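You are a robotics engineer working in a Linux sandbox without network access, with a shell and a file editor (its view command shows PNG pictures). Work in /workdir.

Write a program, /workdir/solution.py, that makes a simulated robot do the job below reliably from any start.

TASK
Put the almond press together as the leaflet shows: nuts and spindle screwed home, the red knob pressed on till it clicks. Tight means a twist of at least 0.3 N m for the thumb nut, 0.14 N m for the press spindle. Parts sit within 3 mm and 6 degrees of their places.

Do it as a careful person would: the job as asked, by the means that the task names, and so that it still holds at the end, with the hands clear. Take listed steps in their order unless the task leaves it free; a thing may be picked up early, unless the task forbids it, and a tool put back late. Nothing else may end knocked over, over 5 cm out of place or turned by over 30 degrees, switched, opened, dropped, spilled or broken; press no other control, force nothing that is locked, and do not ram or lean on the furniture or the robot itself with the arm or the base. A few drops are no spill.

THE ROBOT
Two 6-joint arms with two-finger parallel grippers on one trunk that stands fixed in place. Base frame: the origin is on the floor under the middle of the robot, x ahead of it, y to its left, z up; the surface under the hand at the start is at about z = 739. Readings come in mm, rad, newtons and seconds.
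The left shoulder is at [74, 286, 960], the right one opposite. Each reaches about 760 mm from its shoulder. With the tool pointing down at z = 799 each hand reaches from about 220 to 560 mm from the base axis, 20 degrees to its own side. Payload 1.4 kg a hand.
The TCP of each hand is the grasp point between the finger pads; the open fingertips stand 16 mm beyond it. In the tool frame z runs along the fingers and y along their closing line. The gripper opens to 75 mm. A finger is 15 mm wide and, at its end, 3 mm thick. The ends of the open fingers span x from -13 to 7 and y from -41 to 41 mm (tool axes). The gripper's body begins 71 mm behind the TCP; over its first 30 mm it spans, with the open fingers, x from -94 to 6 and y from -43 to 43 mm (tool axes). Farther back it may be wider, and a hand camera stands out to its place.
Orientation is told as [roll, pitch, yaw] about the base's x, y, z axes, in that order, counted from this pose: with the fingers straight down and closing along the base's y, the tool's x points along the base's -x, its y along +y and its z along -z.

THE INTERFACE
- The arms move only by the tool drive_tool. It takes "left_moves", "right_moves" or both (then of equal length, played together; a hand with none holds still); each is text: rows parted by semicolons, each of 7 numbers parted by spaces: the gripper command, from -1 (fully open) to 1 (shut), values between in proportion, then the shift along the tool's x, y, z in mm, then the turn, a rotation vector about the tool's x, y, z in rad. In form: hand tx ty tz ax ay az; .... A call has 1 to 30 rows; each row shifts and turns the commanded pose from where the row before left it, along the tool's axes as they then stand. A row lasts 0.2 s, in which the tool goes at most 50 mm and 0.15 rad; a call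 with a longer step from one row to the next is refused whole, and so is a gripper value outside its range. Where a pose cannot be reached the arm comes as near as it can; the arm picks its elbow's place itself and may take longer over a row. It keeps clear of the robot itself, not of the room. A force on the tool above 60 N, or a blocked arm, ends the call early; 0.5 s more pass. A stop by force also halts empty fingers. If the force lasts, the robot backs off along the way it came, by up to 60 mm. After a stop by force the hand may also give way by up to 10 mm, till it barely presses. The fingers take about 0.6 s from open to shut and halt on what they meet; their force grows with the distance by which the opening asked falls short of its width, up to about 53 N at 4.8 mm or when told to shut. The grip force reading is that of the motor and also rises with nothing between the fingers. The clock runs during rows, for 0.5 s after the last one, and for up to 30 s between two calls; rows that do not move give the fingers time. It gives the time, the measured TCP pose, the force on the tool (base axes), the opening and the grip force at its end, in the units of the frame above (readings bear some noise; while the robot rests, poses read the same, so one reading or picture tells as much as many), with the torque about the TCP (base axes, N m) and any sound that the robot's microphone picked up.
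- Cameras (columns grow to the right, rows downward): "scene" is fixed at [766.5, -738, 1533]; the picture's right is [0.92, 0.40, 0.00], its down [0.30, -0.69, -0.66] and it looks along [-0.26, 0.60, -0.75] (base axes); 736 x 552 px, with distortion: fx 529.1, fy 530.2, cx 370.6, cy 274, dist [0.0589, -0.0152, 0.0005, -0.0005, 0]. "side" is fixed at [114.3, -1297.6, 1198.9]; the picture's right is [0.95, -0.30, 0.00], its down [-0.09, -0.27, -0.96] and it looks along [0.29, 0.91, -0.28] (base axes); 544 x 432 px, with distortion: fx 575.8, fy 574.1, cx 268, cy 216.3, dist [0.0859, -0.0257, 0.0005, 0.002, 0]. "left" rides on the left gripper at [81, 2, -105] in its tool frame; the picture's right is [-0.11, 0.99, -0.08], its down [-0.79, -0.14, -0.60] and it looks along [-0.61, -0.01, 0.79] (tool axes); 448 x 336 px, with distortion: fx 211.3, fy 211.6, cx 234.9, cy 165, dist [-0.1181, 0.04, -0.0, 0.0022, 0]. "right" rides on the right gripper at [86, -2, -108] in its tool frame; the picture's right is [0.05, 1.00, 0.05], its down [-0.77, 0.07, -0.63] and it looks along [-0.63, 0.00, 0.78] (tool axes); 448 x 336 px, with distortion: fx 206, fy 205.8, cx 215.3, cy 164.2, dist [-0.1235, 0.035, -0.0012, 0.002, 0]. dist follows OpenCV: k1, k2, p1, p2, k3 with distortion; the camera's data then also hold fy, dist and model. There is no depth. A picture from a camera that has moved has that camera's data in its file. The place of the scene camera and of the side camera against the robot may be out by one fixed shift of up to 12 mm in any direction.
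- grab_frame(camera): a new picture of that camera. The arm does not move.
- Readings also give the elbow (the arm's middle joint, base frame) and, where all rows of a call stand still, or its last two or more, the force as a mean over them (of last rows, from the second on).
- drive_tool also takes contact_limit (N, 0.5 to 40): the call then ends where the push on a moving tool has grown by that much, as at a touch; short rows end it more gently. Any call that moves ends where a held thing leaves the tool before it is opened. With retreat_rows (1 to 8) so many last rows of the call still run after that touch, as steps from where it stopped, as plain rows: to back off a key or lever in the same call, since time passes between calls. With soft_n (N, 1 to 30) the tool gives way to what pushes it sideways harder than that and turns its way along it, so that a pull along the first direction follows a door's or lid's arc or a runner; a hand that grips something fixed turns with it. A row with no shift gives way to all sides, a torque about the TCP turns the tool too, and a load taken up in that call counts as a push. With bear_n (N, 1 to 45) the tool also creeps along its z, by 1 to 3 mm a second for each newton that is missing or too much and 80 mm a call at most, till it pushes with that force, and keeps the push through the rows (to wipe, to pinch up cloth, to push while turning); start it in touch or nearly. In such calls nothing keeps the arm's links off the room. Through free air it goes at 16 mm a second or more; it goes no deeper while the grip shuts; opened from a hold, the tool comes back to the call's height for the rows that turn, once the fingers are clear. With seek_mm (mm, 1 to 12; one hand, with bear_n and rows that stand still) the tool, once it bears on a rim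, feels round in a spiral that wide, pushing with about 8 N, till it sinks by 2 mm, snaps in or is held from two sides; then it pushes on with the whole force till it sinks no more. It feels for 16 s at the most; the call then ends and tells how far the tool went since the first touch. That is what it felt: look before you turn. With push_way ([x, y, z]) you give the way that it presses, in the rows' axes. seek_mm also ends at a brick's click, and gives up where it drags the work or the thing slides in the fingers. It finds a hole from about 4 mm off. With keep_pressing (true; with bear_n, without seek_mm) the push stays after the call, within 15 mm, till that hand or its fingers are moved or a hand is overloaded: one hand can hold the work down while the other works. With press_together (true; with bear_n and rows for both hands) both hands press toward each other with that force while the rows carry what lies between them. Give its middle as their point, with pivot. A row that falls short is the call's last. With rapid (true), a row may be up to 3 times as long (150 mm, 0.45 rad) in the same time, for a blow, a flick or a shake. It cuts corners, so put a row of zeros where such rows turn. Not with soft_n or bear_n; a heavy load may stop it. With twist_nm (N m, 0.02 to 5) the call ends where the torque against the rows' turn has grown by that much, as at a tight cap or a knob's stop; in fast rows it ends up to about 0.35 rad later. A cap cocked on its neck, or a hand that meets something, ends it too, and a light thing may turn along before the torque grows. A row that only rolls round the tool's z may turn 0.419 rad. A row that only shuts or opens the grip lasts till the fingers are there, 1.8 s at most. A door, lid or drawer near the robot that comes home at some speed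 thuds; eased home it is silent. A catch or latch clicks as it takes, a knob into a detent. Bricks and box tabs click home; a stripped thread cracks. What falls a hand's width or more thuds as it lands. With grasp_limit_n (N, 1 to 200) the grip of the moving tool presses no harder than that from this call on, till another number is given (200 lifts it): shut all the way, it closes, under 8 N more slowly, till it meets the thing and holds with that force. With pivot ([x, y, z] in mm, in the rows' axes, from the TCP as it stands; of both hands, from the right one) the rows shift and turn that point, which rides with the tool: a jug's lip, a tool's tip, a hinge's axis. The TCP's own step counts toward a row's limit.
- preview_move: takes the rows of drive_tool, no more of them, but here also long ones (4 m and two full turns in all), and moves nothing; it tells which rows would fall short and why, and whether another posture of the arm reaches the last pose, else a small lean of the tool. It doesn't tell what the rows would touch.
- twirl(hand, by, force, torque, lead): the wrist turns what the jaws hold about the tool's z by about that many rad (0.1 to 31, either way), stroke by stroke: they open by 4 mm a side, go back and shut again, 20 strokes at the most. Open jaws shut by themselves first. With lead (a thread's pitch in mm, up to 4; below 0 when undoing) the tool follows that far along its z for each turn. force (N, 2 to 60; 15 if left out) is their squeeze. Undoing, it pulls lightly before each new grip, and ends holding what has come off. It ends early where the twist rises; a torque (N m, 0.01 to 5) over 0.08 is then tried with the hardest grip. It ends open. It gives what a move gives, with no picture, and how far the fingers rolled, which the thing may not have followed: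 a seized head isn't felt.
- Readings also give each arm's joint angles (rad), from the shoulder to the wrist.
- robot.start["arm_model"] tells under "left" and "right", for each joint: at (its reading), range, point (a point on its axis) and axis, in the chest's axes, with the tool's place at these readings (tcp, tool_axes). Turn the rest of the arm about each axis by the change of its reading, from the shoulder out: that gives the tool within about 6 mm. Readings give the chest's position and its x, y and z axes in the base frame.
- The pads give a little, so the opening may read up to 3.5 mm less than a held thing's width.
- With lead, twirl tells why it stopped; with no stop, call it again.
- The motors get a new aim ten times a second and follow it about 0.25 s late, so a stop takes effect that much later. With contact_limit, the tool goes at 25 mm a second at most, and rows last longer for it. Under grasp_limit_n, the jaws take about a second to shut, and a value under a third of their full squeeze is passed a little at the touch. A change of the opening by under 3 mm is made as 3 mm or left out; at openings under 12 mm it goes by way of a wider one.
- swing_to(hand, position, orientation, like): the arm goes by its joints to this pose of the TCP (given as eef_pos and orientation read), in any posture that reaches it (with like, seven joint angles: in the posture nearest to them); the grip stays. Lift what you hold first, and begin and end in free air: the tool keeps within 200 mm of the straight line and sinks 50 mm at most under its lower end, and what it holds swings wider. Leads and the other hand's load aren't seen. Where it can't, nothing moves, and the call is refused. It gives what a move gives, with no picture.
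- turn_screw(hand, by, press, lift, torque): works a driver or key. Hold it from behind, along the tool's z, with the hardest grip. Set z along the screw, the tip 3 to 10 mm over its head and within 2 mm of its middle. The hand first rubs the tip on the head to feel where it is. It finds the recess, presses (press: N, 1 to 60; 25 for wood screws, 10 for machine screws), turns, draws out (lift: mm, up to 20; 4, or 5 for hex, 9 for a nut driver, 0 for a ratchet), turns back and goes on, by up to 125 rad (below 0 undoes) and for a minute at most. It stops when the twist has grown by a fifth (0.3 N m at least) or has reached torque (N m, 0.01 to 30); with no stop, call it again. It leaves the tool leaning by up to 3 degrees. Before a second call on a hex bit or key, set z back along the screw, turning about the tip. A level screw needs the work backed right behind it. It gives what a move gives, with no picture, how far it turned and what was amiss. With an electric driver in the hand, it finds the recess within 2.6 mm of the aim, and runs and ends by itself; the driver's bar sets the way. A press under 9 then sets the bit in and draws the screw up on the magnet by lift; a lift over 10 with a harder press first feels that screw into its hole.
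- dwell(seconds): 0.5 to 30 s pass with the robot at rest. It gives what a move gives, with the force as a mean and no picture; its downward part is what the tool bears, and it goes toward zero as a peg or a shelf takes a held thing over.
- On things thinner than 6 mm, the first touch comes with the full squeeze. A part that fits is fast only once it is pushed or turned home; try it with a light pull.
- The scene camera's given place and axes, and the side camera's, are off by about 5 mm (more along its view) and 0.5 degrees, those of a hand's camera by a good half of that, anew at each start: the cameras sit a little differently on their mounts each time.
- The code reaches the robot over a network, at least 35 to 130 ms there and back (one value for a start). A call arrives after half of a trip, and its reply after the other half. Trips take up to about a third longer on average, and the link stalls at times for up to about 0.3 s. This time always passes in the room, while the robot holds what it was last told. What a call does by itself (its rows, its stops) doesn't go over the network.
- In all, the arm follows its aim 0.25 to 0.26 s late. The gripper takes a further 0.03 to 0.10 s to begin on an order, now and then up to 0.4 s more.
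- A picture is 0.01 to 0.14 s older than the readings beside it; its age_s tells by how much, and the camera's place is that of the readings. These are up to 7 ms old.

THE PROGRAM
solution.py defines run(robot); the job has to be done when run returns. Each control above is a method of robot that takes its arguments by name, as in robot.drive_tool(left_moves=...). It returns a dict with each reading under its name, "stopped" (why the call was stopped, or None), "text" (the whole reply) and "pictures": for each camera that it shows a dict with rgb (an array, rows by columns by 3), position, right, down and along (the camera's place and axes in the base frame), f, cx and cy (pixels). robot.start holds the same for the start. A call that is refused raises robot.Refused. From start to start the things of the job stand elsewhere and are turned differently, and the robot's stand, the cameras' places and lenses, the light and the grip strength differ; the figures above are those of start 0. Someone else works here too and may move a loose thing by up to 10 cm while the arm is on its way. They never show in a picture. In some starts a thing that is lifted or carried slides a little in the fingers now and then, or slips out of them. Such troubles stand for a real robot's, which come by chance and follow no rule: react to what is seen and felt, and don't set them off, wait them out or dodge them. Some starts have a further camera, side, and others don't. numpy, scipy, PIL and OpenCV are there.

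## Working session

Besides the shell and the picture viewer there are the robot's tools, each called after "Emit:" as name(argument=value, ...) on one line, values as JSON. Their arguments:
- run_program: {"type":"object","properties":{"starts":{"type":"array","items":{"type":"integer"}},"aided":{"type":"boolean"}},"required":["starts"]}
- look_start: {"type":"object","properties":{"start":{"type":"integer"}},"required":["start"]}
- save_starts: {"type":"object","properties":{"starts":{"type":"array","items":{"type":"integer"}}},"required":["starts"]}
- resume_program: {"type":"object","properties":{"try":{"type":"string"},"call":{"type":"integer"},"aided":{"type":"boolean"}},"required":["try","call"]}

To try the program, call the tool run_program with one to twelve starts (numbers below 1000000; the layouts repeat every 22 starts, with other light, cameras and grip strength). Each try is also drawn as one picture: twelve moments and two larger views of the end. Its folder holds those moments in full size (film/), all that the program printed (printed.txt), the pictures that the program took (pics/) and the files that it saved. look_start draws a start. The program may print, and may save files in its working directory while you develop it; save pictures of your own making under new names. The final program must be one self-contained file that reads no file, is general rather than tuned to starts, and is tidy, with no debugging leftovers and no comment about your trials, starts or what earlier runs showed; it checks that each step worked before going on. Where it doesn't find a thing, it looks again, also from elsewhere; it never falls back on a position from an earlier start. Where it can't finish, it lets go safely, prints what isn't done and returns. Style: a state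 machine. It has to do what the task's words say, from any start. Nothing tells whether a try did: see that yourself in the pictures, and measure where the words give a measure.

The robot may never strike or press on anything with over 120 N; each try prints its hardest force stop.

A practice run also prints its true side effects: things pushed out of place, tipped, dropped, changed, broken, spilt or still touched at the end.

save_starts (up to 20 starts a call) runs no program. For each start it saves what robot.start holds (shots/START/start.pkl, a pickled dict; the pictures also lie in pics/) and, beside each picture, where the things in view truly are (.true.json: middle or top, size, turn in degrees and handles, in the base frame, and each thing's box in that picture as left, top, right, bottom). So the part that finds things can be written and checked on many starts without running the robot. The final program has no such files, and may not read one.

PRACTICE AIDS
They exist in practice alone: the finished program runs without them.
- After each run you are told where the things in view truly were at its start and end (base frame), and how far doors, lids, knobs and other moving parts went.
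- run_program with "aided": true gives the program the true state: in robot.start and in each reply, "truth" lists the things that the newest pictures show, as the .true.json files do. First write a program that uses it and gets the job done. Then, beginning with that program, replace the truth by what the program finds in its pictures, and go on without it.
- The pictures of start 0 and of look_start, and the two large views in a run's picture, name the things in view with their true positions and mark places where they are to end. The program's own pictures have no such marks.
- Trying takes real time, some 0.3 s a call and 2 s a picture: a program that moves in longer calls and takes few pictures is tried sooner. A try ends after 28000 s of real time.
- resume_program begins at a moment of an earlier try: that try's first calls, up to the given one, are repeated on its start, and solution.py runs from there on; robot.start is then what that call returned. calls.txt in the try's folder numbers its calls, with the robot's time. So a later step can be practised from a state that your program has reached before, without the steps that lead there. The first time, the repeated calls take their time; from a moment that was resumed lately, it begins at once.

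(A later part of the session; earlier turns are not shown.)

```bash
cd /workdir && cat src/50_world.py src/15_shapes.py src/30_belief.py
```

```text
# ---------------------------------------------------------------- the room as the cameras show it

def flat(across, turn=0.0, height=0.05, tip=0.0):
    """Sigmas of a pose that is mostly free in the level plane."""
    return np.array([across, across, height, tip, tip, turn])


HEAD = Hull(FINGER, [(x, y, z) for x, z in ((-72, 1560), (-48, 1595), (34, 1484), (58, 1518)) for y in (-66, 66)])
STAND = Body([box(FINGER, (-140, 172), (-445, 445), (815, 863), False), Round(FINGER, 35, 860, 1600, at=(-40, 0)), HEAD,
              *(Round(FINGER, 45, 860, 990, at=at[:2]) for at in SHOULDER.values())], np.eye(4))


class Thing(Frame):
    """A thing of the kit. It rides on the table, on the press's base or on a hand."""

    def __init__(self, world, kind):
        super().__init__(world.belief, world.table, np.eye(4), np.zeros(6))
        self.kind = kind
        self.scale = Estimate(world.belief, np.ones(1), [0.04]) if kind == "leaflet" else world.scale
        self.found, self.seat = False, None
        self.hunches = []  # the spots that looked most like it when it was last sought

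    @property
    def at(self):
        return self.T[:3, 3]

    def body(self, T=None):
        return Body(SHAPES[self.kind], self.T if T is None else T, self.scale.value[0])

    def play(self, point, sigmas):
        """Modes of error for shifts, and for turns about a point of the parent's frame."""
        return pose_twists(np.eye(3), point - self.value[:3, 3]) * sigmas

    def point(self, x=0.0, y=0.0, z=0.0):
        """The thing's pose, shifted by nominal lengths along its own axes."""
        return self.T @ pose(p=self.scale.value * [x, y, z])


class Finger:
    """Lets a finger be measured like a thing, which tells how its hand's camera sits."""

    def __init__(self, arm, s):
        self.arm, self.s, self.twists, self.scale = arm, s, arm.twists, None

    def body(self):
        return Body(FINGERS[self.s], self.arm.T @ shift(y=self.s * self.arm.opening / 2))


class Sighting:
    """One thing in one picture."""

    def __init__(self, thing, picture, camera, screens):
        self.thing, self.picture = thing, picture
        body = thing.body()
        others = [b for b in screens if b.solids is not body.solids or norm(b.T[:3, 3] - body.T[:3, 3]) > 1e-6]
        self.outline = Outline(picture, camera, body, others)

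    def link(self, camera_twists):
        """How the thing's twist against the camera, and its size, follow from the filter's errors."""
        twists = self.thing.twists() - camera_twists
        return np.vstack([twists, self.thing.scale.link([[1.0]]) if self.thing.scale else 0 * twists[:1]])

    def motion(self, camera):
        """Pixel motion (n, 2, 7) for that twist and size."""
        body, outline = self.thing.body(), self.outline
        outline.place(camera, body)
        return np.dstack([outline.motion(np.zeros(3)), outline.growth(body.T[:3, 3])])

    def evidence(self, camera, reach):
        """Normal equations for them. Each edge as a whole may seem a little off, and so may the thing."""
        outline, motion = self.outline, self.motion(camera)
        offset, clear = outline.match(reach)
        weight = 4 * clear * np.where(outline.border, 1, 0.3) / (1 + (offset / (0.4 * reach)) ** 2)
        curves = outline.curve[:, None] == np.unique(outline.curve)
        doubts = np.hstack([curves * math.hypot(0.35, 0.3 / outline.pixel), 0.15 * outline.normals])
        rows = np.column_stack([np.einsum("ni,nid->nd", outline.normals, motion), offset, doubts])
        H = rows.T @ (rows * weight[:, None])
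        H = H[:8, :8] - H[:8, 8:] @ np.linalg.solve(H[8:, 8:] + np.eye(len(H) - 8), H[8:, :8])
        return H[:7, :7], H[:7, 7]

    def quality(self, camera, within=1.2):
        """The share of the outline that lies on an edge of the picture."""
        self.outline.place(camera, self.thing.body())
        offset, clear = self.outline.match(within + 0.8)
        return float(np.mean(((abs(offset) < within) & (clear > 0.25))[self.outline.border]))


class World:
    """The robot, its cameras and the things, kept up to date from readings and pictures."""

    def __init__(self, robot):
        self.robot, start = robot, robot.start
        self.rng = np.random.default_rng(1)
        self.whim = 0.0  # how much chance weighs in the choice of grips, lest a failed one be tried over and over
        self.belief = Belief()
        self.scale = Estimate(self.belief, np.ones(1), [0.025])
        self.table = Frame(self.belief, None, shift(z=739), flat(0, height=8))
        self.arms = {side: Arm(self, side, start) for side in SHOULDER}
        self.fixed = [name for name in ("scene", "side") if name in start["pictures"]]
        self.cameras = {side: arm.camera for side, arm in self.arms.items()}
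        for name in self.fixed:
            told = Picture(name, start["pictures"][name]).told
            self.cameras[name] = Frame(self.belief, None, told, [7, 7, 7, 0.007, 0.007, 0.007])
        self.things = [Thing(self, kind) for kind in [*SHAPES, "tube", "nut"]]
        self.reply, self.heard, self.mover = start, "", None
        self.top, self.walls = None, []

    def call(self, control, **arguments):
        try:
            reply = getattr(self.robot, control)(**arguments)
        except self.robot.Refused as refusal:
            raise Trouble(f"{control} was refused: {refusal}") from refusal
        if control != "grab_frame":
            self.heard += reply["text"]
            self.read(reply)
        return reply

    def read(self, reply):
        self.reply = reply
        for arm in self.arms.values():
            arm.read(reply)

    def picture(self, camera):
        return Picture(camera, self.call("grab_frame", camera=camera)["pictures"][camera])

    def all(self, kind):
        return [thing for thing in self.things if thing.kind == kind]

    def the(self, kind):
        return self.all(kind)[0]

    def known(self):
        return [thing for thing in self.things if thing.found and (not thing.seat or thing.parent.found)]

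    def other(self, arm):
        return next(other for other in self.arms.values() if other is not arm)

    @property
    def size(self):
        return self.scale.value[0]

    @property
    def level(self):
        return self.table.T[2, 3]

    def robot_bodies(self):
        return [STAND, *(body for arm in self.arms.values() for body in arm.bodies())]

    def sightings(self, picture, things):
        camera = self.cameras[picture.camera].T
        screens = [thing.body() for thing in self.known()] + self.robot_bodies()
        sightings = [Sighting(thing, picture, camera, screens) for thing in things]
        return [sighting for sighting in sightings if sighting.outline.border.sum() >= 6]

    def fit(self, picture, things, least=0.4, roam=np.inf):
        """Lays the things' outlines on the picture and learns from those that fit at `least` so well.

        Returns the quality of the fit for each thing that ought to show.
        """
        belief, camera = self.belief, self.cameras[picture.camera]
        sightings = self.sightings(picture, things)
        if not sightings:
            return {}
        saved, twists = belief.save(), camera.twists()
        links = [s.link(twists) for s in sightings]
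        modes = belief.modes(np.vstack(links))
        motions = [s.motion(camera.T) @ (link @ modes) for s, link in zip(sightings, links)]
        drawn = best_draw([s.outline for s in sightings], motions, self.rng, roam)
        belief.correct(modes @ drawn)
        qualities = {}
        for reaches, within in (((4, 3), 1.8), ((2, 1.5, 1.5), 1.2)):
            sightings, twists = self.sightings(picture, [s.thing for s in sightings]), camera.twists()
            links = [s.link(twists) @ modes for s in sightings]
            for reach in reaches:
                H, g, eye = np.eye(len(drawn)), -drawn, camera.T
                for sighting, link in zip(sightings, links):
                    matrix, vector = sighting.evidence(eye, reach)
                    H, g = H + link.T @ matrix @ link, g + link.T @ vector
                step = np.linalg.solve(H, g)
                drawn = drawn + step
                belief.correct(modes @ step)
            qualities.update({s.thing: s.quality(camera.T, within) for s in sightings})
            sightings = [s for s in sightings if qualities[s.thing] >= least]
            if not sightings:
                belief.restore(saved)
                return qualities
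        belief.spread -= modes @ (np.eye(len(H)) - np.linalg.inv(H)) @ modes.T
        return qualities

    def anchor(self, picture, but=(), roam=np.inf):
        """Settles where the picture was taken from, by the things that are nearest in it."""
        camera = self.cameras[picture.camera].T
        things = [thing for thing in self.known() if thing not in but and thing.kind != "leaflet"
                  and picture.within(picture.project(apply(inv(camera), thing.at)), -100)]
        things.sort(key=lambda thing: (thing.kind != "base") * norm(thing.at - camera[:3, 3]))
        return self.fit(picture, things[:16 if picture.camera in self.fixed else 9], 0.45, roam)

    def track(self, picture, thing, doubts):
        """Measures a thing that may have shifted, trying ever wider doubts. None if it is hidden."""
        start = self.belief.save()
        best, outcome = None, start
        for sigmas in doubts:
            self.belief.restore(start)
            thing.loosen(sigmas)
            quality = self.fit(picture, [thing]).get(thing)
            if quality is not None and (best is None or quality > best + 0.1):
                best, outcome = quality, self.belief.save() if quality >= 0.4 else start
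            if best is None or best > 0.85:
                break
        self.belief.restore(outcome)
        return best
# ---------------------------------------------------------------- the kit, at its nominal size

# In the base's axes x runs from rod to rod and the cup's shelf lies toward -y.
AXIS_Y, ROD_X, RING_Y = 33.6, 75.0, -60.4
SHELF_Z, BLOCK_Z, ROD_Z = 19.5, 70.5, 199.0

SHAPES = {
    "base": [box(WOOD, (-95, 95), (-95, 95), (0, SHELF_Z)), box(WOOD, (-95, 95), (-26.3, 95), (SHELF_Z, BLOCK_Z)),
             Round(BRASS, 30.5, SHELF_Z + 0.5, SHELF_Z + 2.5, 25.5, (0, RING_Y), "high"),
             *[Round(STEEL, 3.8, BLOCK_Z, ROD_Z, at=(s * ROD_X, AXIS_Y)) for s in (-1, 1)],
             *[Round(BRASS, 3.8, BLOCK_Z, 78, at=(s * x, y))
               for s in (-1, 1) for x, y in ((13.3, -18.9), (38.2, 72.2))]],
    "cup": [Round(CREAM, 23.3, 0, 33.5, 21, rims="low"), Round(CREAM, 25.5, 33.5, 35.8, 21.5, rims="high"),
            Round(CREAM, 22, 0, 3, rims="")],
    "strainer": [Round(GREEN, 27.3, 14, 24.3, 24), Round(STEEL, 24, 14, 15, rims=""), Round(STEEL, 15, 0, 14, rims="")],
    "pan": [Round(GREEN, 48.5, 0, 22, 45.5), Round(GREEN, 46, 0, 3, rims=""),
            box(GREEN, (-8, 8), (-87.6, -46), (0.3, 11))],
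    "sieve": [Round(STEEL, 38.2, 0, 3.2), Round(STEEL, 4.5, 3.2, 19.8)],
    "basket": [Round(MESH, 36.5, 0, 55, 35, rims="low"), Round(MESH, 38, 55, 57, 35, rims="high")],
    "ram": [Round(WOOD, 34.1, 0, 9.5), Round(WOOD, 11.4, 9.5, 64)],
    "cap": [Round(BLACK, 15.6, 0, 12.5)],
    "tube": [Round(STEEL, 9.5, 0, 100), hole(4.5, 100)],
    "yoke": [box(GREEN, (-93.9, 93.9), (-15.3, 15.3), (0, 12.5)), Round(BRASS, 12.6, 12.5, 19.5), hole(6, 19.5),
             hole(4.7, 12.5, (-ROD_X, 0)), hole(4.7, 12.5, (ROD_X, 0))],
    "nut": [Round(BRASS, 14, 6, 15.5), Round(BRASS, 8.5, 0, 6, rims="low"), hole(3.5, 15.5)],
    "spindle": [Round(STEEL, 5, 0, 28, rims="low"), Round(STEEL, 6, 28, 55.5, rims=""), Round(STEEL, 13.1, 55.5, 69.5),
                Round(STEEL, 4.5, 69.5, 79.5, rims="high")],
    "knob": [Round(RED, 27.3, 0, 14.5)],
    "holder": [box(WOOD, (-91, 91), (-24.1, 24.1), (0, 27.8)), hole(6, 27.8, (62.7, 0))],
    "leaflet": [Hull(CREAM, [(x, y, z) for x in (-210, 210) for y, z in ((0, 0), (163, 266), (168, 263), (5, 0))],
                     [(0, 4), (0, 1), (4, 5), (1, 5)]),
                box(CREAM, (-190, 190), (8, 190), (0, 2), False)],
}
# The flanks of the lying spindle mirror the table, so from afar only a grey core of it shows.
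SPINDLE_CORE = [Round(SHINE, 5.5, -1, 55, rims="low"), Round(SHINE, 12, 55, 70), Round(SHINE, 4.5, 70, 80, rims="high")]


def finger(s):
    tip = [(8.9, 0, 14.7), (8.9, s * 1.0, 14.7), (-6.5, 0, 14.7), (-6.5, s * 1.0, 14.7)]
    knee = [(8.9, 0, -14.6), (8.9, s * 6.4, -14.6), (-26.2, 0, -14.6), (-26.2, s * 4, -14.6)]
    root = [(8.9, s * 23.5, -56), (-44.7, 0, -42), *itertools.product((8.9, -60), (0, s * 24), (-70,))]
    return [Hull(FINGER, tip + knee, [(0, 2), (1, 5), (2, 6)]), Hull(FINGER, knee + root, [(1, 4), (2, 5)]),
            box(FINGER, (-96, -50), (0, s * 22), (-68, -54), False)]


FINGERS = {s: finger(s) for s in (-1, 1)}
PALM = [box(FINGER, (-94, 7), (-48, 48), (-100, -61), False), Round(FINGER, 30, -200, -100, at=(-44, 0)),
        box(FINGER, (-15, 65), (-8, 8), (-124, -108), False)]
HAND_CAMERA = [box(FINGER, (-13, 13), (-13, 13), (-26, -2), False)]
# ---------------------------------------------------------------- what is known, and how well

class Belief:
    """A Kalman filter. Each member has a `value` and owns a `span` of the errors."""

    def __init__(self):
        self.members = []
        self.spread = np.zeros((0, 0))
        self.unseen = np.zeros(0)  # the variances as they would be with nothing measured

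    def __len__(self):
        return len(self.spread)

    def correct(self, errors):
        for member in self.members:
            member.correct(errors[member.span])

    def save(self):
        return [member.value for member in self.members], self.spread.copy()

    def restore(self, saved):
        for member, value in zip(self.members, saved[0]):
            member.value = value
        self.spread = saved[1].copy()

    def fade(self):
        """Halves the weight of all that has been measured."""
        units = np.sqrt(np.outer(self.unseen, self.unseen))
        shares, axes = np.linalg.eigh(np.divide(self.spread, units, out=np.zeros_like(units), where=units > 0))
        shares = np.maximum(shares, 0)
        self.spread = units * ((axes * np.maximum(2 * shares / (1 + shares), shares)) @ axes.T)

    def modes(self, link):
        """Independent errors of unit spread, as columns, that account for all that `link` measures."""
        values, axes = np.linalg.eigh(self.spread)
        root = axes * np.sqrt(np.maximum(values, 0))
        _, sizes, ways = np.linalg.svd(link @ root, full_matrices=False)
        return root @ ways[sizes > 1e-6].T


class Estimate:
    """Some numbers in the filter."""

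    def __init__(self, belief, value, sigmas):
        self.belief, self.value = belief, value
        self.span = slice(len(belief), len(belief) + len(sigmas))
        belief.members.append(self)
        belief.spread, belief.unseen = (np.pad(array, (0, len(sigmas))) for array in (belief.spread, belief.unseen))
        self.loosen(sigmas)

    def correct(self, error):
        self.value = self.value + error

    def loosen(self, sigmas, keep=1.0):
        """Keeps a share of the old error and adds a new one, given by its sigmas or by its modes as columns."""
        spread, keep = self.belief.spread, np.broadcast_to(keep, len(sigmas))
        spread[self.span] *= keep[:, None]
        spread[:, self.span] *= keep
        modes = np.diag(sigmas) if np.ndim(sigmas) == 1 else sigmas
        spread[self.span, self.span] += modes @ modes.T
        self.belief.unseen[self.span] = keep ** 2 * self.belief.unseen[self.span] + (modes ** 2).sum(1)

    def link(self, columns):
        """Columns for this estimate's errors, set among zeros for all the others."""
        whole = np.zeros((len(columns), len(self.belief)))
        whole[:, self.span] = columns
        return whole


def turn_twists(points, axes):
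    """Twists about the origin, as columns, of unit turns about lines."""
    return np.vstack([np.cross(points, axes).T, axes.T])


def pose_twists(axes, point):
    return np.hstack([np.vstack([axes, 0 * axes]), turn_twists(point, axes.T)])


class Frame(Estimate):
    """A pose in a parent frame."""

    def __init__(self, belief, parent, local, sigmas):
        super().__init__(belief, local, sigmas)
        self.parent = parent

    @property
    def T(self):
        return self.parent.T @ self.value if self.parent else self.value

    def correct(self, error):
        self.value = nudge(self.value, error)

    def twists(self):
        if not self.parent:
            return self.link(pose_twists(np.eye(3), self.T[:3, 3]))
        return self.parent.twists() + self.link(pose_twists(self.parent.T[:3, :3], self.T[:3, 3]))

    def put(self, parent, T, sigmas):
        """Starts afresh at the pose T in the room, riding on `parent` from now on."""
        self.parent, self.value = parent, inv(parent.T) @ T
        self.loosen(sigmas, keep=0.0)
```

```bash
cd /workdir; ls dev; cat dev/x_job.py; cat dev/lib.py; cat dev/t_holder.py
```

```text
__pycache__
aids.py
both.sh
build.py
cal.pkl
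cal_a.pkl
cal_b.pkl
dims.pkl
ed.py
fit0.py
fit1.py
fit2.py
fit3.py
fit4.py
geo.py
harness.py
hooks.py
l.sh
lib.py
lint.py
m.py
mont.py
p.py
plot.py
s.sh
shapes_p.py
stop_refind.py.off
stop_scour.py.off
t_base.py
t_cache.py
t_cal.py
t_drag.py
t_find.py
t_holder.py
t_leaf.py
t_maps.py
t_mem.py
t_patch.py
t_plan.py
t_pull.py
t_pull2.py
t_refind.py
t_see.py
t_site.py
t_stats.py
t_top.py
t_top2.py
t_weed.py
t_zoom.py
x_e1.py
x_job.py
x_probe.py
x_survey.py
xarm.py
import sys,os,time,pickle,traceback,re; sys.path.insert(0,'/workdir/dev')
exec(open('/workdir/dev/aids.py').read())
np.set_printoptions(precision=1,suppress=True,linewidth=200)
USUAL=re.compile(r'^(t:|left_|right_|chest |left joints allow|right joints allow)')
class D: n=0; last=None; lastn=0; truth={}; pending=[]; w=None; f=None; depth=0; job=None; ov=True
def log(*a): print('%4d %5.0f'%(D.n,D.last['t']),' '*D.depth+' '.join(str(x) for x in a),file=D.f,flush=True)
SURVEY=[]
class Dev:
    def __init__(s,r): s.r=r; s.start=r.start; s.Refused=r.Refused
    def __getattr__(s,name):
        f=getattr(s.r,name)
        def g(**kw):
            if name!='grab_frame': flush()
            try: r=f(**kw)
            except s.Refused as e: log('REFUSED',name,e); raise
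            D.n+=1
            if D.n<=30 and s.start['t']==0:
                SURVEY.append((name,kw,r))
                if D.n==30: pickle.dump([('start',{},s.start)]+SURVEY,open('log.pkl','wb')); SURVEY.clear()
            if name!='grab_frame':
                D.last,D.lastn=r,D.n
                odd=[l for l in r['text'].splitlines() if l.strip() and not USUAL.match(l) and not ('out of reach' in l and 'grasp_limit_n' in kw)]
                if odd: log('[%s]'%name,' | '.join(odd)[:400])
            if r.get('truth'):
                new={}
                for t in r['truth']: new.setdefault(t['name'],[]).append(dict(t,n=D.n))
                for k,v in new.items(): D.truth[k]=v+[o for o in sorted(D.truth.get(k,[]),key=lambda o:-min(math.dist(o['centre'],x['centre']) for x in v))][:max(0,len(D.truth.get(k,[]))-len(v))]
            return r
        return g
def flush():
    for n,p in D.pending:
        if D.ov and D.w.known(): cv2.imwrite('ov%04d_%s.jpg'%(n,p.camera),overlay(D.w,p)[...,::-1])
    D.pending=[]
def key(r): return '%.1f_%s'%(r['t'],'_'.join('%.0f'%x for x in [*r['left_eef_pos'],*r['right_eef_pos']]))
def true_of(t):
    c=[x for v in D.truth.values() for x in v if KIND.get(x['name'])==t.kind]
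    return min(c,key=lambda x:math.dist(x['centre'],centre(t))) if c else None
def err(t):
    x=true_of(t); return centre(t)-x['centre'] if x else np.full(3,np.nan)
def tell(t,ref=None):
    x=true_of(t); ref=ref or D.w.the('base')
    s='%s at %s lean %.1f'%(t.kind,t.at.round(),np.degrees(lean(t.T)))
    if x: s+=' | relerr %s tilt %s yaw %s/%.0f%s'%(err(t)-(err(ref) if ref is not t else 0),x['tilt'],x['yaw'],np.degrees(bearing(t.T[:3,0])),'' if x['n']>=D.lastn else ' STALE')
    return s
class Pk(pickle.Pickler):
    def persistent_id(s,o):
        if isinstance(o,Dev): return 'ROBOT'
        if isinstance(o,type) and globals().get(o.__name__) is o and o.__module__==Job.__module__: return o.__name__
class Upk(pickle.Unpickler):
    def persistent_load(s,n): return D.robot if n=='ROBOT' else globals()[n]
def wrapf(owner,name,after=None,before=None):
    f=owner[name] if isinstance(owner,dict) else getattr(owner,name)
    def g(*a,**k):
        if before: log('>',name,before(*a,**k))
        D.depth+=1
        try: r=f(*a,**k)
        finally: D.depth-=1
        if after:
            try: log('<',name,after(r,*a,**k))
            except Exception as e: log('< hook failed',name,repr(e))
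        return r
    g.__name__=name
    if isinstance(owner,dict): owner[name]=g
    else: setattr(owner,name,g)
_picture=World.picture
def picture(s,c):
    p=_picture(s,c); D.pending.append((D.n,p)); return p
World.picture=picture
def force(a): return 'F %s M %s'%(np.array(D.last[a.side+'_ft_force']),D.last[a.side+'_wrist_torque'])
G=globals()
exec(open('/workdir/dev/hooks.py').read())
def run(robot):
    D.f=open('dev.log','w'); D.robot=R=Dev(robot); D.last=robot.start
    if robot.start['t']>0:
        import glob
        vec=lambda k:np.array([float(x) for x in k.split('_')]); me=vec(key(robot.start))
        path=min(glob.glob('/workdir/ck/*.pkl'),key=lambda p:norm((vec(p.split('/')[-1][:-4])-me)*[3,1,1,1,1,1,1]))
        job,D.n,D.truth=Upk(open(path,'rb')).load(); D.lastn=D.n; job.world.read(robot.start); log('RESUME',path,key(robot.start)); refresh(job)
    else: job=Job(R)
    D.w,D.job=job.world,job
    try:
        while job.state:
            flush(); w=job.world; w.reply={k:v for k,v in w.reply.items() if k!='pictures'}
            path='/workdir/ck/%s.pkl'%key(D.last)
            if D.n and not os.path.exists(path): Pk(open(path,'wb')).dump((job,D.lastn,D.truth))
            log('== %s %s (ck %d) cpu %.0f'%(job.state.__name__,job.thing.kind if job.thing else '',D.lastn,time.process_time()))
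            if stop_at(job): break
            job.step()
    except Exception: log(traceback.format_exc()); print(traceback.format_exc()[-300:])
    for c in ('left','right','scene'): job.world.picture(c)
    flush(); log('END')
    for t in job.world.known():
        if t.seat: log(tell(t),'seat off',t.at-t.seat.pose()[:3,3],true_of(t) and true_of(t)['foot_top_z'])
import os; os.environ['OPENBLAS_NUM_THREADS']='1'
import sys,time,pickle,glob; sys.path.insert(0,'/workdir/dev')
import geo; from mont import mont
for f in sorted(glob.glob('/workdir/src/*.py')): exec(compile(open(f).read(),f,'exec'))
exec(open('/workdir/dev/aids.py').read())
class _Upk(pickle.Unpickler):
    def persistent_load(s,n): return None if n=='ROBOT' else globals()[n]
def cks(t,tol=.6):
    import glob
    return sorted([p for p in glob.glob('/workdir/ck/*.pkl') if abs(float(p.split('/')[-1].split('_')[0])-t)<tol],key=lambda p:abs(float(p.split('/')[-1].split('_')[0])-t))
def ck(run,call):
    """job at the checkpoint of a run's call"""
    t=float([l for l in open('/workdir/runs/%s/calls.txt'%run) if l.split()[0]==str(call)][0].split()[1])
    return _Upk(open(cks(t)[0],'rb')).load()
World.whim=0.0; Arm.adrift=False
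exec(open('/workdir/dev/lib.py').read())
for i in map(int,sys.argv[1:]):
    w,V,TH=pickle.load(open(f'/workdir/cache/d{i}.pkl','rb'))
    h=w.the('holder'); T=h.T; h.found=False
    ov=overlaps(w,h,T),overlaps(w,h,T,-8)
    h.put(w.table,shift(z=w.level),flat(1))
    find(w,h,[v for v in V if v.picture.camera!='side'],0.3)
    print(i,'true pose overlaps',ov,'refound',h.found,gap(T,h.T).round(2))
```

```bash
cd /workdir && cat src/10_solids.py; sed -n 60,197p src/20_picture.py
```

```text
# ---------------------------------------------------------------- solids

TABLE, WOOD, BRASS, STEEL, GREEN, RED, BLACK, CREAM, MESH, FINGER, SHINE = range(11)


def line_samples(a, b, step):
    n = max(1, int(norm(b - a) / step))
    return a + np.outer((np.arange(n) + 0.5) / n, b - a), np.tile(unit(b - a), (n, 1))


class Round:
    """A cylinder or pipe along z. `rims` names the end circles that show as edges."""

    def __init__(self, stuff, r, z0, z1, bore=0.0, at=(0, 0), rims="low high"):
        self.stuff, self.r, self.z0, self.z1, self.bore = stuff, r, z0, z1, bore
        self.at = np.array([*at, 0.0])
        self.rims = [(r, z) for end, z in (("low", z0), ("high", z1)) if end in rims]
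        if bore and "high" in rims:
            self.rims.append((bore, z1))
        self.middle = self.at + UP * (z0 + z1) / 2
        self.extent = math.hypot(r, (z1 - z0) / 2)

    def edges(self, eye, step):
        for r, z in self.rims:
            a = np.linspace(0, 2 * PI, max(6, int(2 * PI * r / step)), endpoint=False)
            c, s = np.cos(a), np.sin(a)
            yield np.stack([r * c, r * s, z + 0 * a], 1) + self.at, np.stack([-s, c, 0 * a], 1)
        toward = (eye - self.at)[:2]
        if norm(toward) > self.r and self.z1 - self.z0 > 4:
            for side in (-1, 1):
                a = bearing(toward) + side * math.acos(self.r / norm(toward))
                foot = self.at + self.r * heading(a)
                yield line_samples(foot + UP * self.z0, foot + UP * self.z1, step)

    def cast(self, eye, rays, shrink):
        """Where each ray enters (inf if it misses), and through which face."""
        o = eye - self.at
        a = rays[:, 0] ** 2 + rays[:, 1] ** 2 + 1e-12
        nearest = -(rays[:, :2] @ o[:2]) / a
        miss = o[:2] @ o[:2] - a * nearest ** 2
        half = np.sqrt(np.maximum((self.r - shrink) ** 2 - miss, 0) / a)
        thin = min(shrink, (self.z1 - self.z0) / 2)
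        ta, tb = ((z - o[2]) / (rays[:, 2] + 1e-12) for z in (self.z0 + thin, self.z1 - thin))
        flat = np.minimum(ta, tb)
        enter = np.maximum(flat, nearest - half)
        leave = np.minimum(np.maximum(ta, tb), nearest + half)
        if self.bore:
            half = np.sqrt(np.maximum((self.bore + shrink) ** 2 - miss, 0) / a)
            enter = np.where(abs(enter - nearest) < half, nearest + half, enter)
        return np.where((enter < leave) & (enter > 0), enter, np.inf), (enter > flat).astype(int)

    def distance(self, points):
        r = norm(points[:, :2] - self.at[:2])
        across = np.maximum(r - self.r, self.bore - r) if self.bore else r - self.r
        along = np.maximum(self.z0 - points[:, 2], points[:, 2] - self.z1)
        inside = np.minimum(np.maximum(across, along), 0)
        return inside + np.hypot(np.maximum(across, 0), np.maximum(along, 0))


class Hull:
    """A convex solid. `lines` (pairs of corners) are the edges that show in pictures."""

    def __init__(self, stuff, corners, lines=()):
        self.stuff, self.corners, self.lines = stuff, np.array(corners, float), lines
        self.planes = np.unique(ConvexHull(self.corners).equations.round(6), axis=0)
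        self.middle = self.corners.mean(0)
        self.extent = norm(self.corners - self.middle).max()

    def edges(self, eye, step):
        for a, b in self.lines:
            yield line_samples(self.corners[a], self.corners[b], step)

    def cast(self, eye, rays, shrink):
        rate = rays @ self.planes[:, :3].T + 1e-12
        t = -(self.planes[:, :3] @ eye + self.planes[:, 3] + shrink) / rate
        inward = np.where(rate < 0, t, -np.inf)
        enter, leave = inward.max(1), np.where(rate > 0, t, np.inf).min(1)
        return np.where((enter < leave) & (enter > 0), enter, np.inf), inward.argmax(1)

    def distance(self, points):
        return (points @ self.planes[:, :3].T + self.planes[:, 3]).max(1)


def box(stuff, xs, ys, zs, shown=True):
    lines = [(i, i | bit) for i in range(8) for bit in (1, 2, 4) if not i & bit]
    return Hull(stuff, list(itertools.product(xs, ys, zs)), lines if shown else ())


def hole(r, z, at=(0, 0)):
    return Round(BLACK, r, z - 0.2, z + 0.05, at=at, rims="high")


class Body:
    """Solids at a pose and a scale."""

    def __init__(self, solids, T, scale=1.0):
        self.solids, self.T, self.scale = solids, T, scale
        self.middle = apply(T, solids[0].middle * scale)
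        self.extent = scale * max(math.dist(s.middle, solids[0].middle) + s.extent for s in solids)

    def local(self, points):
        return (points - self.T[:3, 3]) @ self.T[:3, :3] / self.scale

    def edges(self, eye, step):
        """Points and tangents along the edges as seen from eye, and the number of each one's curve."""
        curves = [c for s in self.solids for c in s.edges(self.local(eye), step)]
        points, tangents = (np.vstack(part) for part in zip(*curves))
        number = np.repeat(np.arange(len(curves)), [len(c[0]) for c in curves])
        return apply(self.T, points * self.scale), tangents @ self.T[:3, :3].T, number

    def skin(self, step=14.0):
        """Points spread along its edges."""
        return self.edges(apply(self.T, [300.0, 200.0, 100.0]), step)[0]

    def distance(self, points):
        local = self.local(points)
        return self.scale * np.min([s.distance(local) for s in self.solids], axis=0)


def cast(bodies, eye, rays, shrink=0.0):
    """Range, stuff and face number of what each unit ray meets first."""
    best = np.full(len(rays), 1e6)
    stuff, face = np.full(len(rays), TABLE), np.zeros(len(rays), int)
    for body in bodies:
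        to = body.middle - eye
        if not len(rays) or to @ to - max((rays @ to).max(), 0) ** 2 > (body.extent - shrink) ** 2:
            continue
        o, d = body.local(eye), rays @ body.T[:3, :3]
        for solid in body.solids:
            to = solid.middle - o
            near = np.flatnonzero(to @ to - (d @ to) ** 2 < (solid.extent - shrink) ** 2)
            if len(near):
                t, entered = solid.cast(o, d[near], shrink)
                first = t * body.scale < best[near]
                hit = near[first]
                best[hit], stuff[hit], face[hit] = t[first] * body.scale, solid.stuff, entered[first]
    return best, stuff, face
    def glare(self):
        """Which pixels lie near a broad patch that is far brighter than most of the picture."""
        bright = np.uint8(self.rgb[..., 1] > 1.25 * np.percentile(self.rgb[..., 1], 70))
        return cv2.dilate(cv2.medianBlur(bright, 9), None, iterations=9) > 0

    def slopes(self, blur):
        """Per pixel, the colour step of an edge across the columns and across the rows."""
        if blur not in self.slope_cache:
            tone = cv2.GaussianBlur(np.log(self.rgb) @ OPPONENT.T, (0, 0), blur)
            gain = math.hypot(blur, 1.2) * 2.5 / 8
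            self.slope_cache[blur] = np.concatenate(
                [cv2.Sobel(tone, -1, *way, scale=gain) for way in ((1, 0), (0, 1))], axis=2, dtype=np.float16)
        return self.slope_cache[blur]


class Outline:
    """The edge points of a body that show from a camera pose, and the colour step due at each."""

    def __init__(self, picture, camera, body, screens, spacing=3.0):
        self.picture, eye = picture, camera[:3, 3]
        if body.solids is SHAPES["spindle"] and lean(body.T) > 1 and norm(body.middle - eye) > 250:
            self.picture, body = picture.sheen, Body(SPINDLE_CORE, body.T, body.scale)
        self.pixel = norm(body.T[:3, 3] - eye) / picture.focus[0]
        points, tangents, curve = body.edges(eye, spacing * self.pixel)
        rays, ranges = unit(points - eye), norm(points - eye)
        across = np.cross(rays, tangents)
        facing = np.flatnonzero((norm(across) > 0.25) & (cast([body], eye, rays, 0.3)[0] > ranges - 1.0))
        keep = facing[picture.within(picture.project(apply(inv(camera), points[facing])), 3)]
        keep = keep[cast(screens, eye, rays[keep], 0.3)[0] > ranges[keep] - 1.0]
        self.shown = len(keep) / max(len(facing), 1)
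        bodies = [body, *screens]
        aside = unit(across[keep]) / picture.focus[0]
        probes = unit(np.vstack([rays[keep] + k * aside for k in (-1.3, 1.3, -3.5, 3.5)]))
        depth, stuff, face = (a.reshape(4, -1) for a in cast(bodies, eye, probes))
        differs = stuff[0] != stuff[1]
        jumps = depth[:2].max(0) > depth[:2].min(0) + 12 * self.pixel
        real = differs | jumps | (face[0] != face[1])
        if body.solids[0].stuff != FINGER:
            real &= ~((stuff == FINGER) & (depth < ranges[keep])).any(0)
        keep = keep[real]
        self.points = body.local(points[keep])
        self.tangents = tangents[keep] @ body.T[:3, :3]
        self.curve = curve[keep]
        self.stuff = stuff[:2, real]
        self.border = differs[real]
        self.place(camera, body)
        due = TONES[self.stuff[1]] - TONES[self.stuff[0]]
        self.signed = norm(due) > 0.55
        if body.solids is SHAPES["nut"]:  # a glint washes the tint out of its top
            self.signed &= ~picture.glare[tuple(self.pixels.astype(int).T[::-1])]
        self.due = np.where(self.signed[:, None], unit(due), [1.0, 0.0, 0.0])

    def __len__(self):
        return len(self.points)

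    def place(self, camera, body):
        """Projects the points anew. `flow` is how their pixels move as they shift in the room."""
        self.world = apply(body.T, self.points * body.scale)
        seen = apply(inv(camera), self.world)
        self.pixels = self.picture.project(seen)
        self.flow = np.stack([(self.picture.project(seen + 0.05 * axis) - self.pixels) / 0.05
                              for axis in camera[:3, :3]], axis=2)
        along = unit(np.einsum("nij,nj->ni", self.flow, self.tangents @ body.T[:3, :3].T))
        self.normals = along[:, ::-1] * [-1, 1]

    def motion(self, about):
        """Pixel motion (n, 2, 6) for a twist of the body about a point."""
        return np.concatenate([self.flow, np.cross((self.world - about)[:, None], self.flow)], axis=2)

    def growth(self, about):
        """Pixel motion (n, 2, 1) as the body grows from a point."""
        return self.flow @ (self.world - about)[:, :, None]

    def score(self, pixels, blur, pick):
        """For trial pixels (trials, n, 2) of the picked points: how much each lies on a fitting edge."""
        slopes = self.picture.slopes(blur)
        u, v = np.clip(np.rint(pixels).astype(int), 0, self.picture.size - 1).transpose(2, 0, 1)
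        weights = (self.normals[pick, :, None] * self.due[pick, None, :]).reshape(-1, 6).astype(np.float32)
        step = np.einsum("tnc,nc->tn", slopes[v, u], weights)
        step = np.where(self.signed[pick], step, abs(step))
        return step / (abs(step) + 0.5)

    def merit(self, moved):
        """How well the border runs along edges once its pixels are moved, give or take a pixel."""
        jolts = np.array(list(itertools.product((-1, 0, 1), repeat=2)))[:, None]
        u, v = np.clip(np.rint(self.pixels + moved + jolts).astype(int), 0, self.picture.size - 1).transpose(2, 0, 1)
        slopes = self.picture.slopes(1.0)[v, u].reshape(9, -1, 2, 3)
        across, along = (np.einsum("tnic,ni->tnc", slopes, way)
                         for way in (self.normals, self.normals[:, ::-1] * [1, -1]))
        step = np.where(self.signed, (across * self.due).sum(-1), norm(across))
        return ((step - norm(along)) / (norm(across) + norm(along) + 0.1))[:, self.border].mean(1).max()

    def match(self, reach):
        """Per point: how far along its normal the picture's edge lies, and how clear it is (0 to 1)."""
        offsets = np.arange(-reach - 1, reach + 1.01, 0.5)
        line = self.pixels[:, None] + offsets[:, None] * self.normals[:, None]
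        along = (self.normals[:, ::-1] * [1, -1])[:, None]
        colours = sum(self.picture.sample(line + k * along) for k in (-1.1, 0, 1.1)) / 3
        level = colours[:, abs(offsets) < 2.6].mean(1, keepdims=True)
        steps = 3 * ((colours[:, 2:] - colours[:, :-2]) / level) @ OPPONENT.T
        strength = np.where(self.signed[:, None], np.einsum("nkc,nc->nk", steps, self.due), norm(steps))
        before, here, after = strength[:, :-2], strength[:, 1:-1], strength[:, 2:]
        offsets = offsets[2:-2]
        merit = np.where((here >= before) & (here > after), here, 0) * np.exp(-(offsets / reach) ** 2)
        at = (np.arange(len(merit)), merit.argmax(1))
        bend = np.minimum(before[at] - 2 * here[at] + after[at], -1e-6)
        offset = offsets[at[1]] + np.clip(0.25 * (before[at] - after[at]) / bend, -0.25, 0.25)
        clear = np.where(merit[at] > 0, np.clip((here[at] - 0.08) / 0.3, 0, 1), 0)
        return offset, clear


def best_draw(outlines, motions, rng, roam=np.inf):
    """Searches errors of unit spread for those that lay the outlines best on the picture's edges.

    motions[i] (n, 2, d) is the pixel motion of outlines[i] for each of the d errors.
    The search spreads by `roam` pixels at most.
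    """
    picks = []
    for outline in outlines:
        border = np.flatnonzero(outline.border)
        picks.append(rng.permutation(border)[:int(8 + 3 * math.sqrt(len(border)))])
    stacked = np.vstack([np.vstack(motion[pick]) for motion, pick in zip(motions, picks)])
    sway, ways = np.linalg.eigh(2 * stacked.T @ stacked / len(stacked))
    sway, ways = np.sqrt(sway[sway > 1.5]), ways[:, sway > 1.5]
    if not len(sway) or not roam:
        return np.zeros(len(ways))
    motions = [np.vstack(motion[pick] @ ways).T for motion, pick in zip(motions, picks)]
    roams = np.minimum(sway, roam)
    crowd = np.prod(1 + roams / 2)
    trials = 1.2 * roams / sway * rng.standard_normal((int(np.clip(60 * crowd, 100, 4000)), len(sway)))
    for blur in (4.0, 4.0, 2.0, 2.0, 1.0, 1.0)[0 if crowd > 100 else 2 if crowd > 20 else 4:]:
        merit = sum(o.score(o.pixels[pick] + (trials @ motion).reshape(len(trials), -1, 2), blur, pick).sum(1)
                    for o, motion, pick in zip(outlines, motions, picks)) / (len(stacked) / 2)
        best = trials[np.argsort(0.002 * (trials ** 2).sum(1) - merit)[:15]]
        jitter = rng.standard_normal((60 * min(len(sway), 5), len(sway))) * np.minimum(0.5 * blur / sway, 0.5)
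        trials = np.vstack([best, np.repeat(best, len(jitter) // 15, axis=0) + jitter])
    return ways @ best[0]
```

```bash
cd /workdir && cat dev/aids.py; cat dev/hooks.py | cut -c1-220; cat dev/build.py; cat runs/056_start198/pics/526_right.json; ls runs/056_start198/pics | grep '^52[4-8]'
```

```text
np.set_printoptions(precision=2,suppress=True,linewidth=200)
KIND={'press base':'base','catch cup':'cup','cup strainer':'strainer','drip pan':'pan','sieve plate':'sieve','pulp basket':'basket','press ram':'ram','thrust cap':'cap','press yoke':'yoke','spacer tube':'tube','press spindle':'spindle','press knob':'knob','thumb nut':'nut','spindle holder':'holder','almond press leaflet':'leaflet'}
HEIGHT=dict(base=200,cup=36.7,strainer=24.9,pan=23,sieve=20.2,basket=57.6,ram=65.3,cap=13.4,yoke=20.2,tube=100.7,spindle=79.7,knob=15.3,nut=16.3,holder=28.8,leaflet=266)
def centre(t,T=None): return apply(t.T if T is None else T,t.scale.value*[0,dict(pan=-19.7,leaflet=96).get(t.kind,0),HEIGHT[t.kind]/2])
def terr(t,truth,T=None):
    c=[centre(t,T)-x['centre'] for x in truth if KIND.get(x['name'])==t.kind]
    return min(c,key=norm) if c else np.full(3,np.nan)
def overlay(w,pic,z=2,things=None):
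    im=cv2.resize(np.clip(pic.rgb-12,0,255).astype('uint8'),None,fx=z,fy=z,interpolation=cv2.INTER_CUBIC)
    for s in w.sightings(pic,(things or w.known())+[Finger(a,s) for a in w.arms.values() for s in(-1,1)]):
        o=s.outline; off,cl=o.match(2)
        for u,f,c in zip(o.pixels,off,cl): cv2.circle(im,tuple(np.rint(((u+.5)*z-.5)*16).astype(int)),10,(0,255,255) if abs(f)<1.2 and c>.25 else (255,0,255),-1,cv2.LINE_AA,4)
    return im
def off(f): return 'off %s h %.1f %s'%((f.thing.at-f.seat.pose()[:3,3])[:2],f.height(),force(f.arm))
wrapf(G,'survey',lambda r,w,*a,**k:'size %.3f level %.1f '%(w.size,w.level)+tell(w.the('base')))
wrapf(G,'choose_site',lambda r,w,*a:(r[0][:2,3],[t.kind for t in r[1]]))
wrapf(G,'still_there',lambda r,w,c,t:(r,tell(t),'size %.3f level %.1f'%(w.size,w.level)))
wrapf(World,'track',lambda r,w,p,t,d:(t.kind,r and round(r,2)))
wrapf(G,'measure',lambda r,w,c,ts:' '.join('%s %.2f'%(t.kind,q) for t,q in r.items())+(' '+tell(ts[0]) if len(ts)==1 else ''))
wrapf(G,'grasp',lambda r,a,T,*x:'%s miss %s open %.1f tilt %.0f q %s %s'%(a.side,gap(a.T,T)[:3],a.opening,180-np.degrees(lean(T)),a.q,force(a)))
wrapf(Arm,'move',lambda r,a,T,**k:gap(a.T,T)*[1,1,1,57,57,57])
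wrapf(G,'carry',lambda r,a,T:tell(a.held)+' q %s'%a.q)
wrapf(G,'search',lambda r,w,t:tell(t),lambda w,t:t.kind)
wrapf(G,'look_at',lambda r,a,p,*x,**k:(r,'dist %.0f'%norm(a.camera.T[:3,3]-p)))
wrapf(Fitting,'watch',lambda r,f:off(f)+' '+tell(f.thing,f.seat.host))
for n in ('line_up','dip','lower'): wrapf(Fitting,n,lambda r,f,*a:off(f))
def truez(t):
    x=true_of(t); b=true_of(D.w.the('base')); return 'true %s yaw %s tilt %s base %s %s'%(x['foot_top_z'],x['yaw'],x['tilt'],b['centre'][:2],b['yaw']) if x else ''
wrapf(Screwing,'stroke',lambda r,s,*a:'left %.1f %s'%(s.left(),truez(s.thing)))
TW=[]
_tw=Screwing.twist
def tw(s): TW.append('%.2f'%_tw(s)); return _tw(s)
Screwing.twist=tw
wrapf(Screwing,'tighten',lambda r,s:'%.2f left %.1f %s\n%d '%(r,s.left(),truez(s.thing),D.n)+' '.join(TW.pop(0) for _ in list(TW)))
wrapf(G,'press_on',lambda r,w,t:(r,truez(t)))
def refresh(job):
    for a in job.world.arms.values(): a.__dict__.setdefault('push',np.zeros(6))
    job.seats=[Seat(job.world,k,h,p,d) for k,h,p,d in STEPS][len(STEPS)-len(job.seats):]
def stop_at(job): return False
wrapf(G,'inspect',lambda r,w,t,c:(r,t.seat.holds(t),'miss',gap(t.seat.nearest(t),t.T)*[1,1,1,57,57,57],tell(t,t.seat.host)))
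wrapf(G,'draw_in',lambda r,w,t,p:'want %s'%p.outcome[:2,3],lambda w,t,p:'%s %s way %s tilt %.0f'%(tell(t),p.arm.side,p.way,180-np.degrees(lean(p.tool))))
wrapf(G,'set_down',lambda r,a,t:tell(D.job.thing))
wrapf(Job,'recover',None,lambda j:'TROUBLE %s'%j.trouble)
def _sceneq(j):
    w=j.world; p=w.picture('scene'); sv=w.belief.save(); q=w.anchor(p); w.belief.restore(sv)
    return 'SQ '+' '.join('%s:%.2f:%.0f'%(t.kind,v,norm((err(t)-err(w.the('base')))[:2])) for t,v in q.items() if not t.seat)
wrapf(G,'weed',lambda r,w,v:'missing %s wrong %s'%([t.kind for t in missing(w)],[t.kind for t in w.known() if norm(err(t)[:2])>25]))
def stack():
    b=true_of(D.w.the('base')); R=rz(np.radians(b['yaw']))[:2,:2]; out=[]
    for k in ('pan','sieve','basket','ram','cap'):
        t=D.w.the(k); x=true_of(t)
        if x and (t.seat or t.parent is not D.w.table):
            c=np.array(x['centre'][:2])+(k=='pan')*19.7*D.w.size*heading(np.radians(x['yaw']+90))[:2]
            out.append('%s %s/%s'%(k,(c-b['centre'][:2])@R-[0,AXIS_Y*D.w.size],apply(inv(D.w.the('base').point(y=AXIS_Y)),t.at)[:2]))
    return 'true/est '+' '.join(out)
wrapf(Fitting,'shove',lambda r,f,p:'short %s h %.1f'%((p-f.thing.at)[:2],f.height()))
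wrapf(Fitting,'centre',lambda r,f:stack() if D.truth else '')
wrapf(Job,'glance_round',lambda r,j:stack() if D.truth and 6<len(j.seats)<12 else '')
_follow=Arm.follow
def follow(a,path,settle=2,wrench=None,touching=False):
    _follow(a,path,settle,wrench,touching)
    if wrench is not None and D.job.state.__name__=='draw_base': log('pull',wrench[:3],'tcp',a.T[:3,3],'ahead of goal',gap(a.tool_at(path[-1]),a.T)*[1,1,1,57,57,57],force(a))
Arm.follow=follow
if os.path.exists('/workdir/dev/stop.py'): exec(open('/workdir/dev/stop.py').read())
import glob,sys
def source(upto='99'):
    return '\n\n'.join(open(f).read().rstrip('\n')+'\n' for f in sorted(glob.glob('/workdir/src/*.py')) if f.split('/')[-1][:2]<=upto)
if __name__=='__main__':
    s=source()
    for f in sys.argv[1:]: s+='\n\n'+open(f).read()
    open('/workdir/solution.py','w').write(s); compile(s,'solution.py','exec'); print(len(s.splitlines()),'lines')
{"position": [318.4, -368.8, 1039.0], "right": [0.2665, 0.9638, -0.0102], "down": [0.5208, -0.1351, 0.8429], "along": [0.811, -0.23, -0.5379], "f": 176.0, "cx": 226.5, "cy": 163.9, "fy": 176.4, "dist": [-0.0893, 0.0334, 0.0019, 0.0003, 0], "model": "radial", "age_s": 0.045}524_scene.json
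524_scene.png
526_right.json
526_right.png
528_right.json
528_right.png
```

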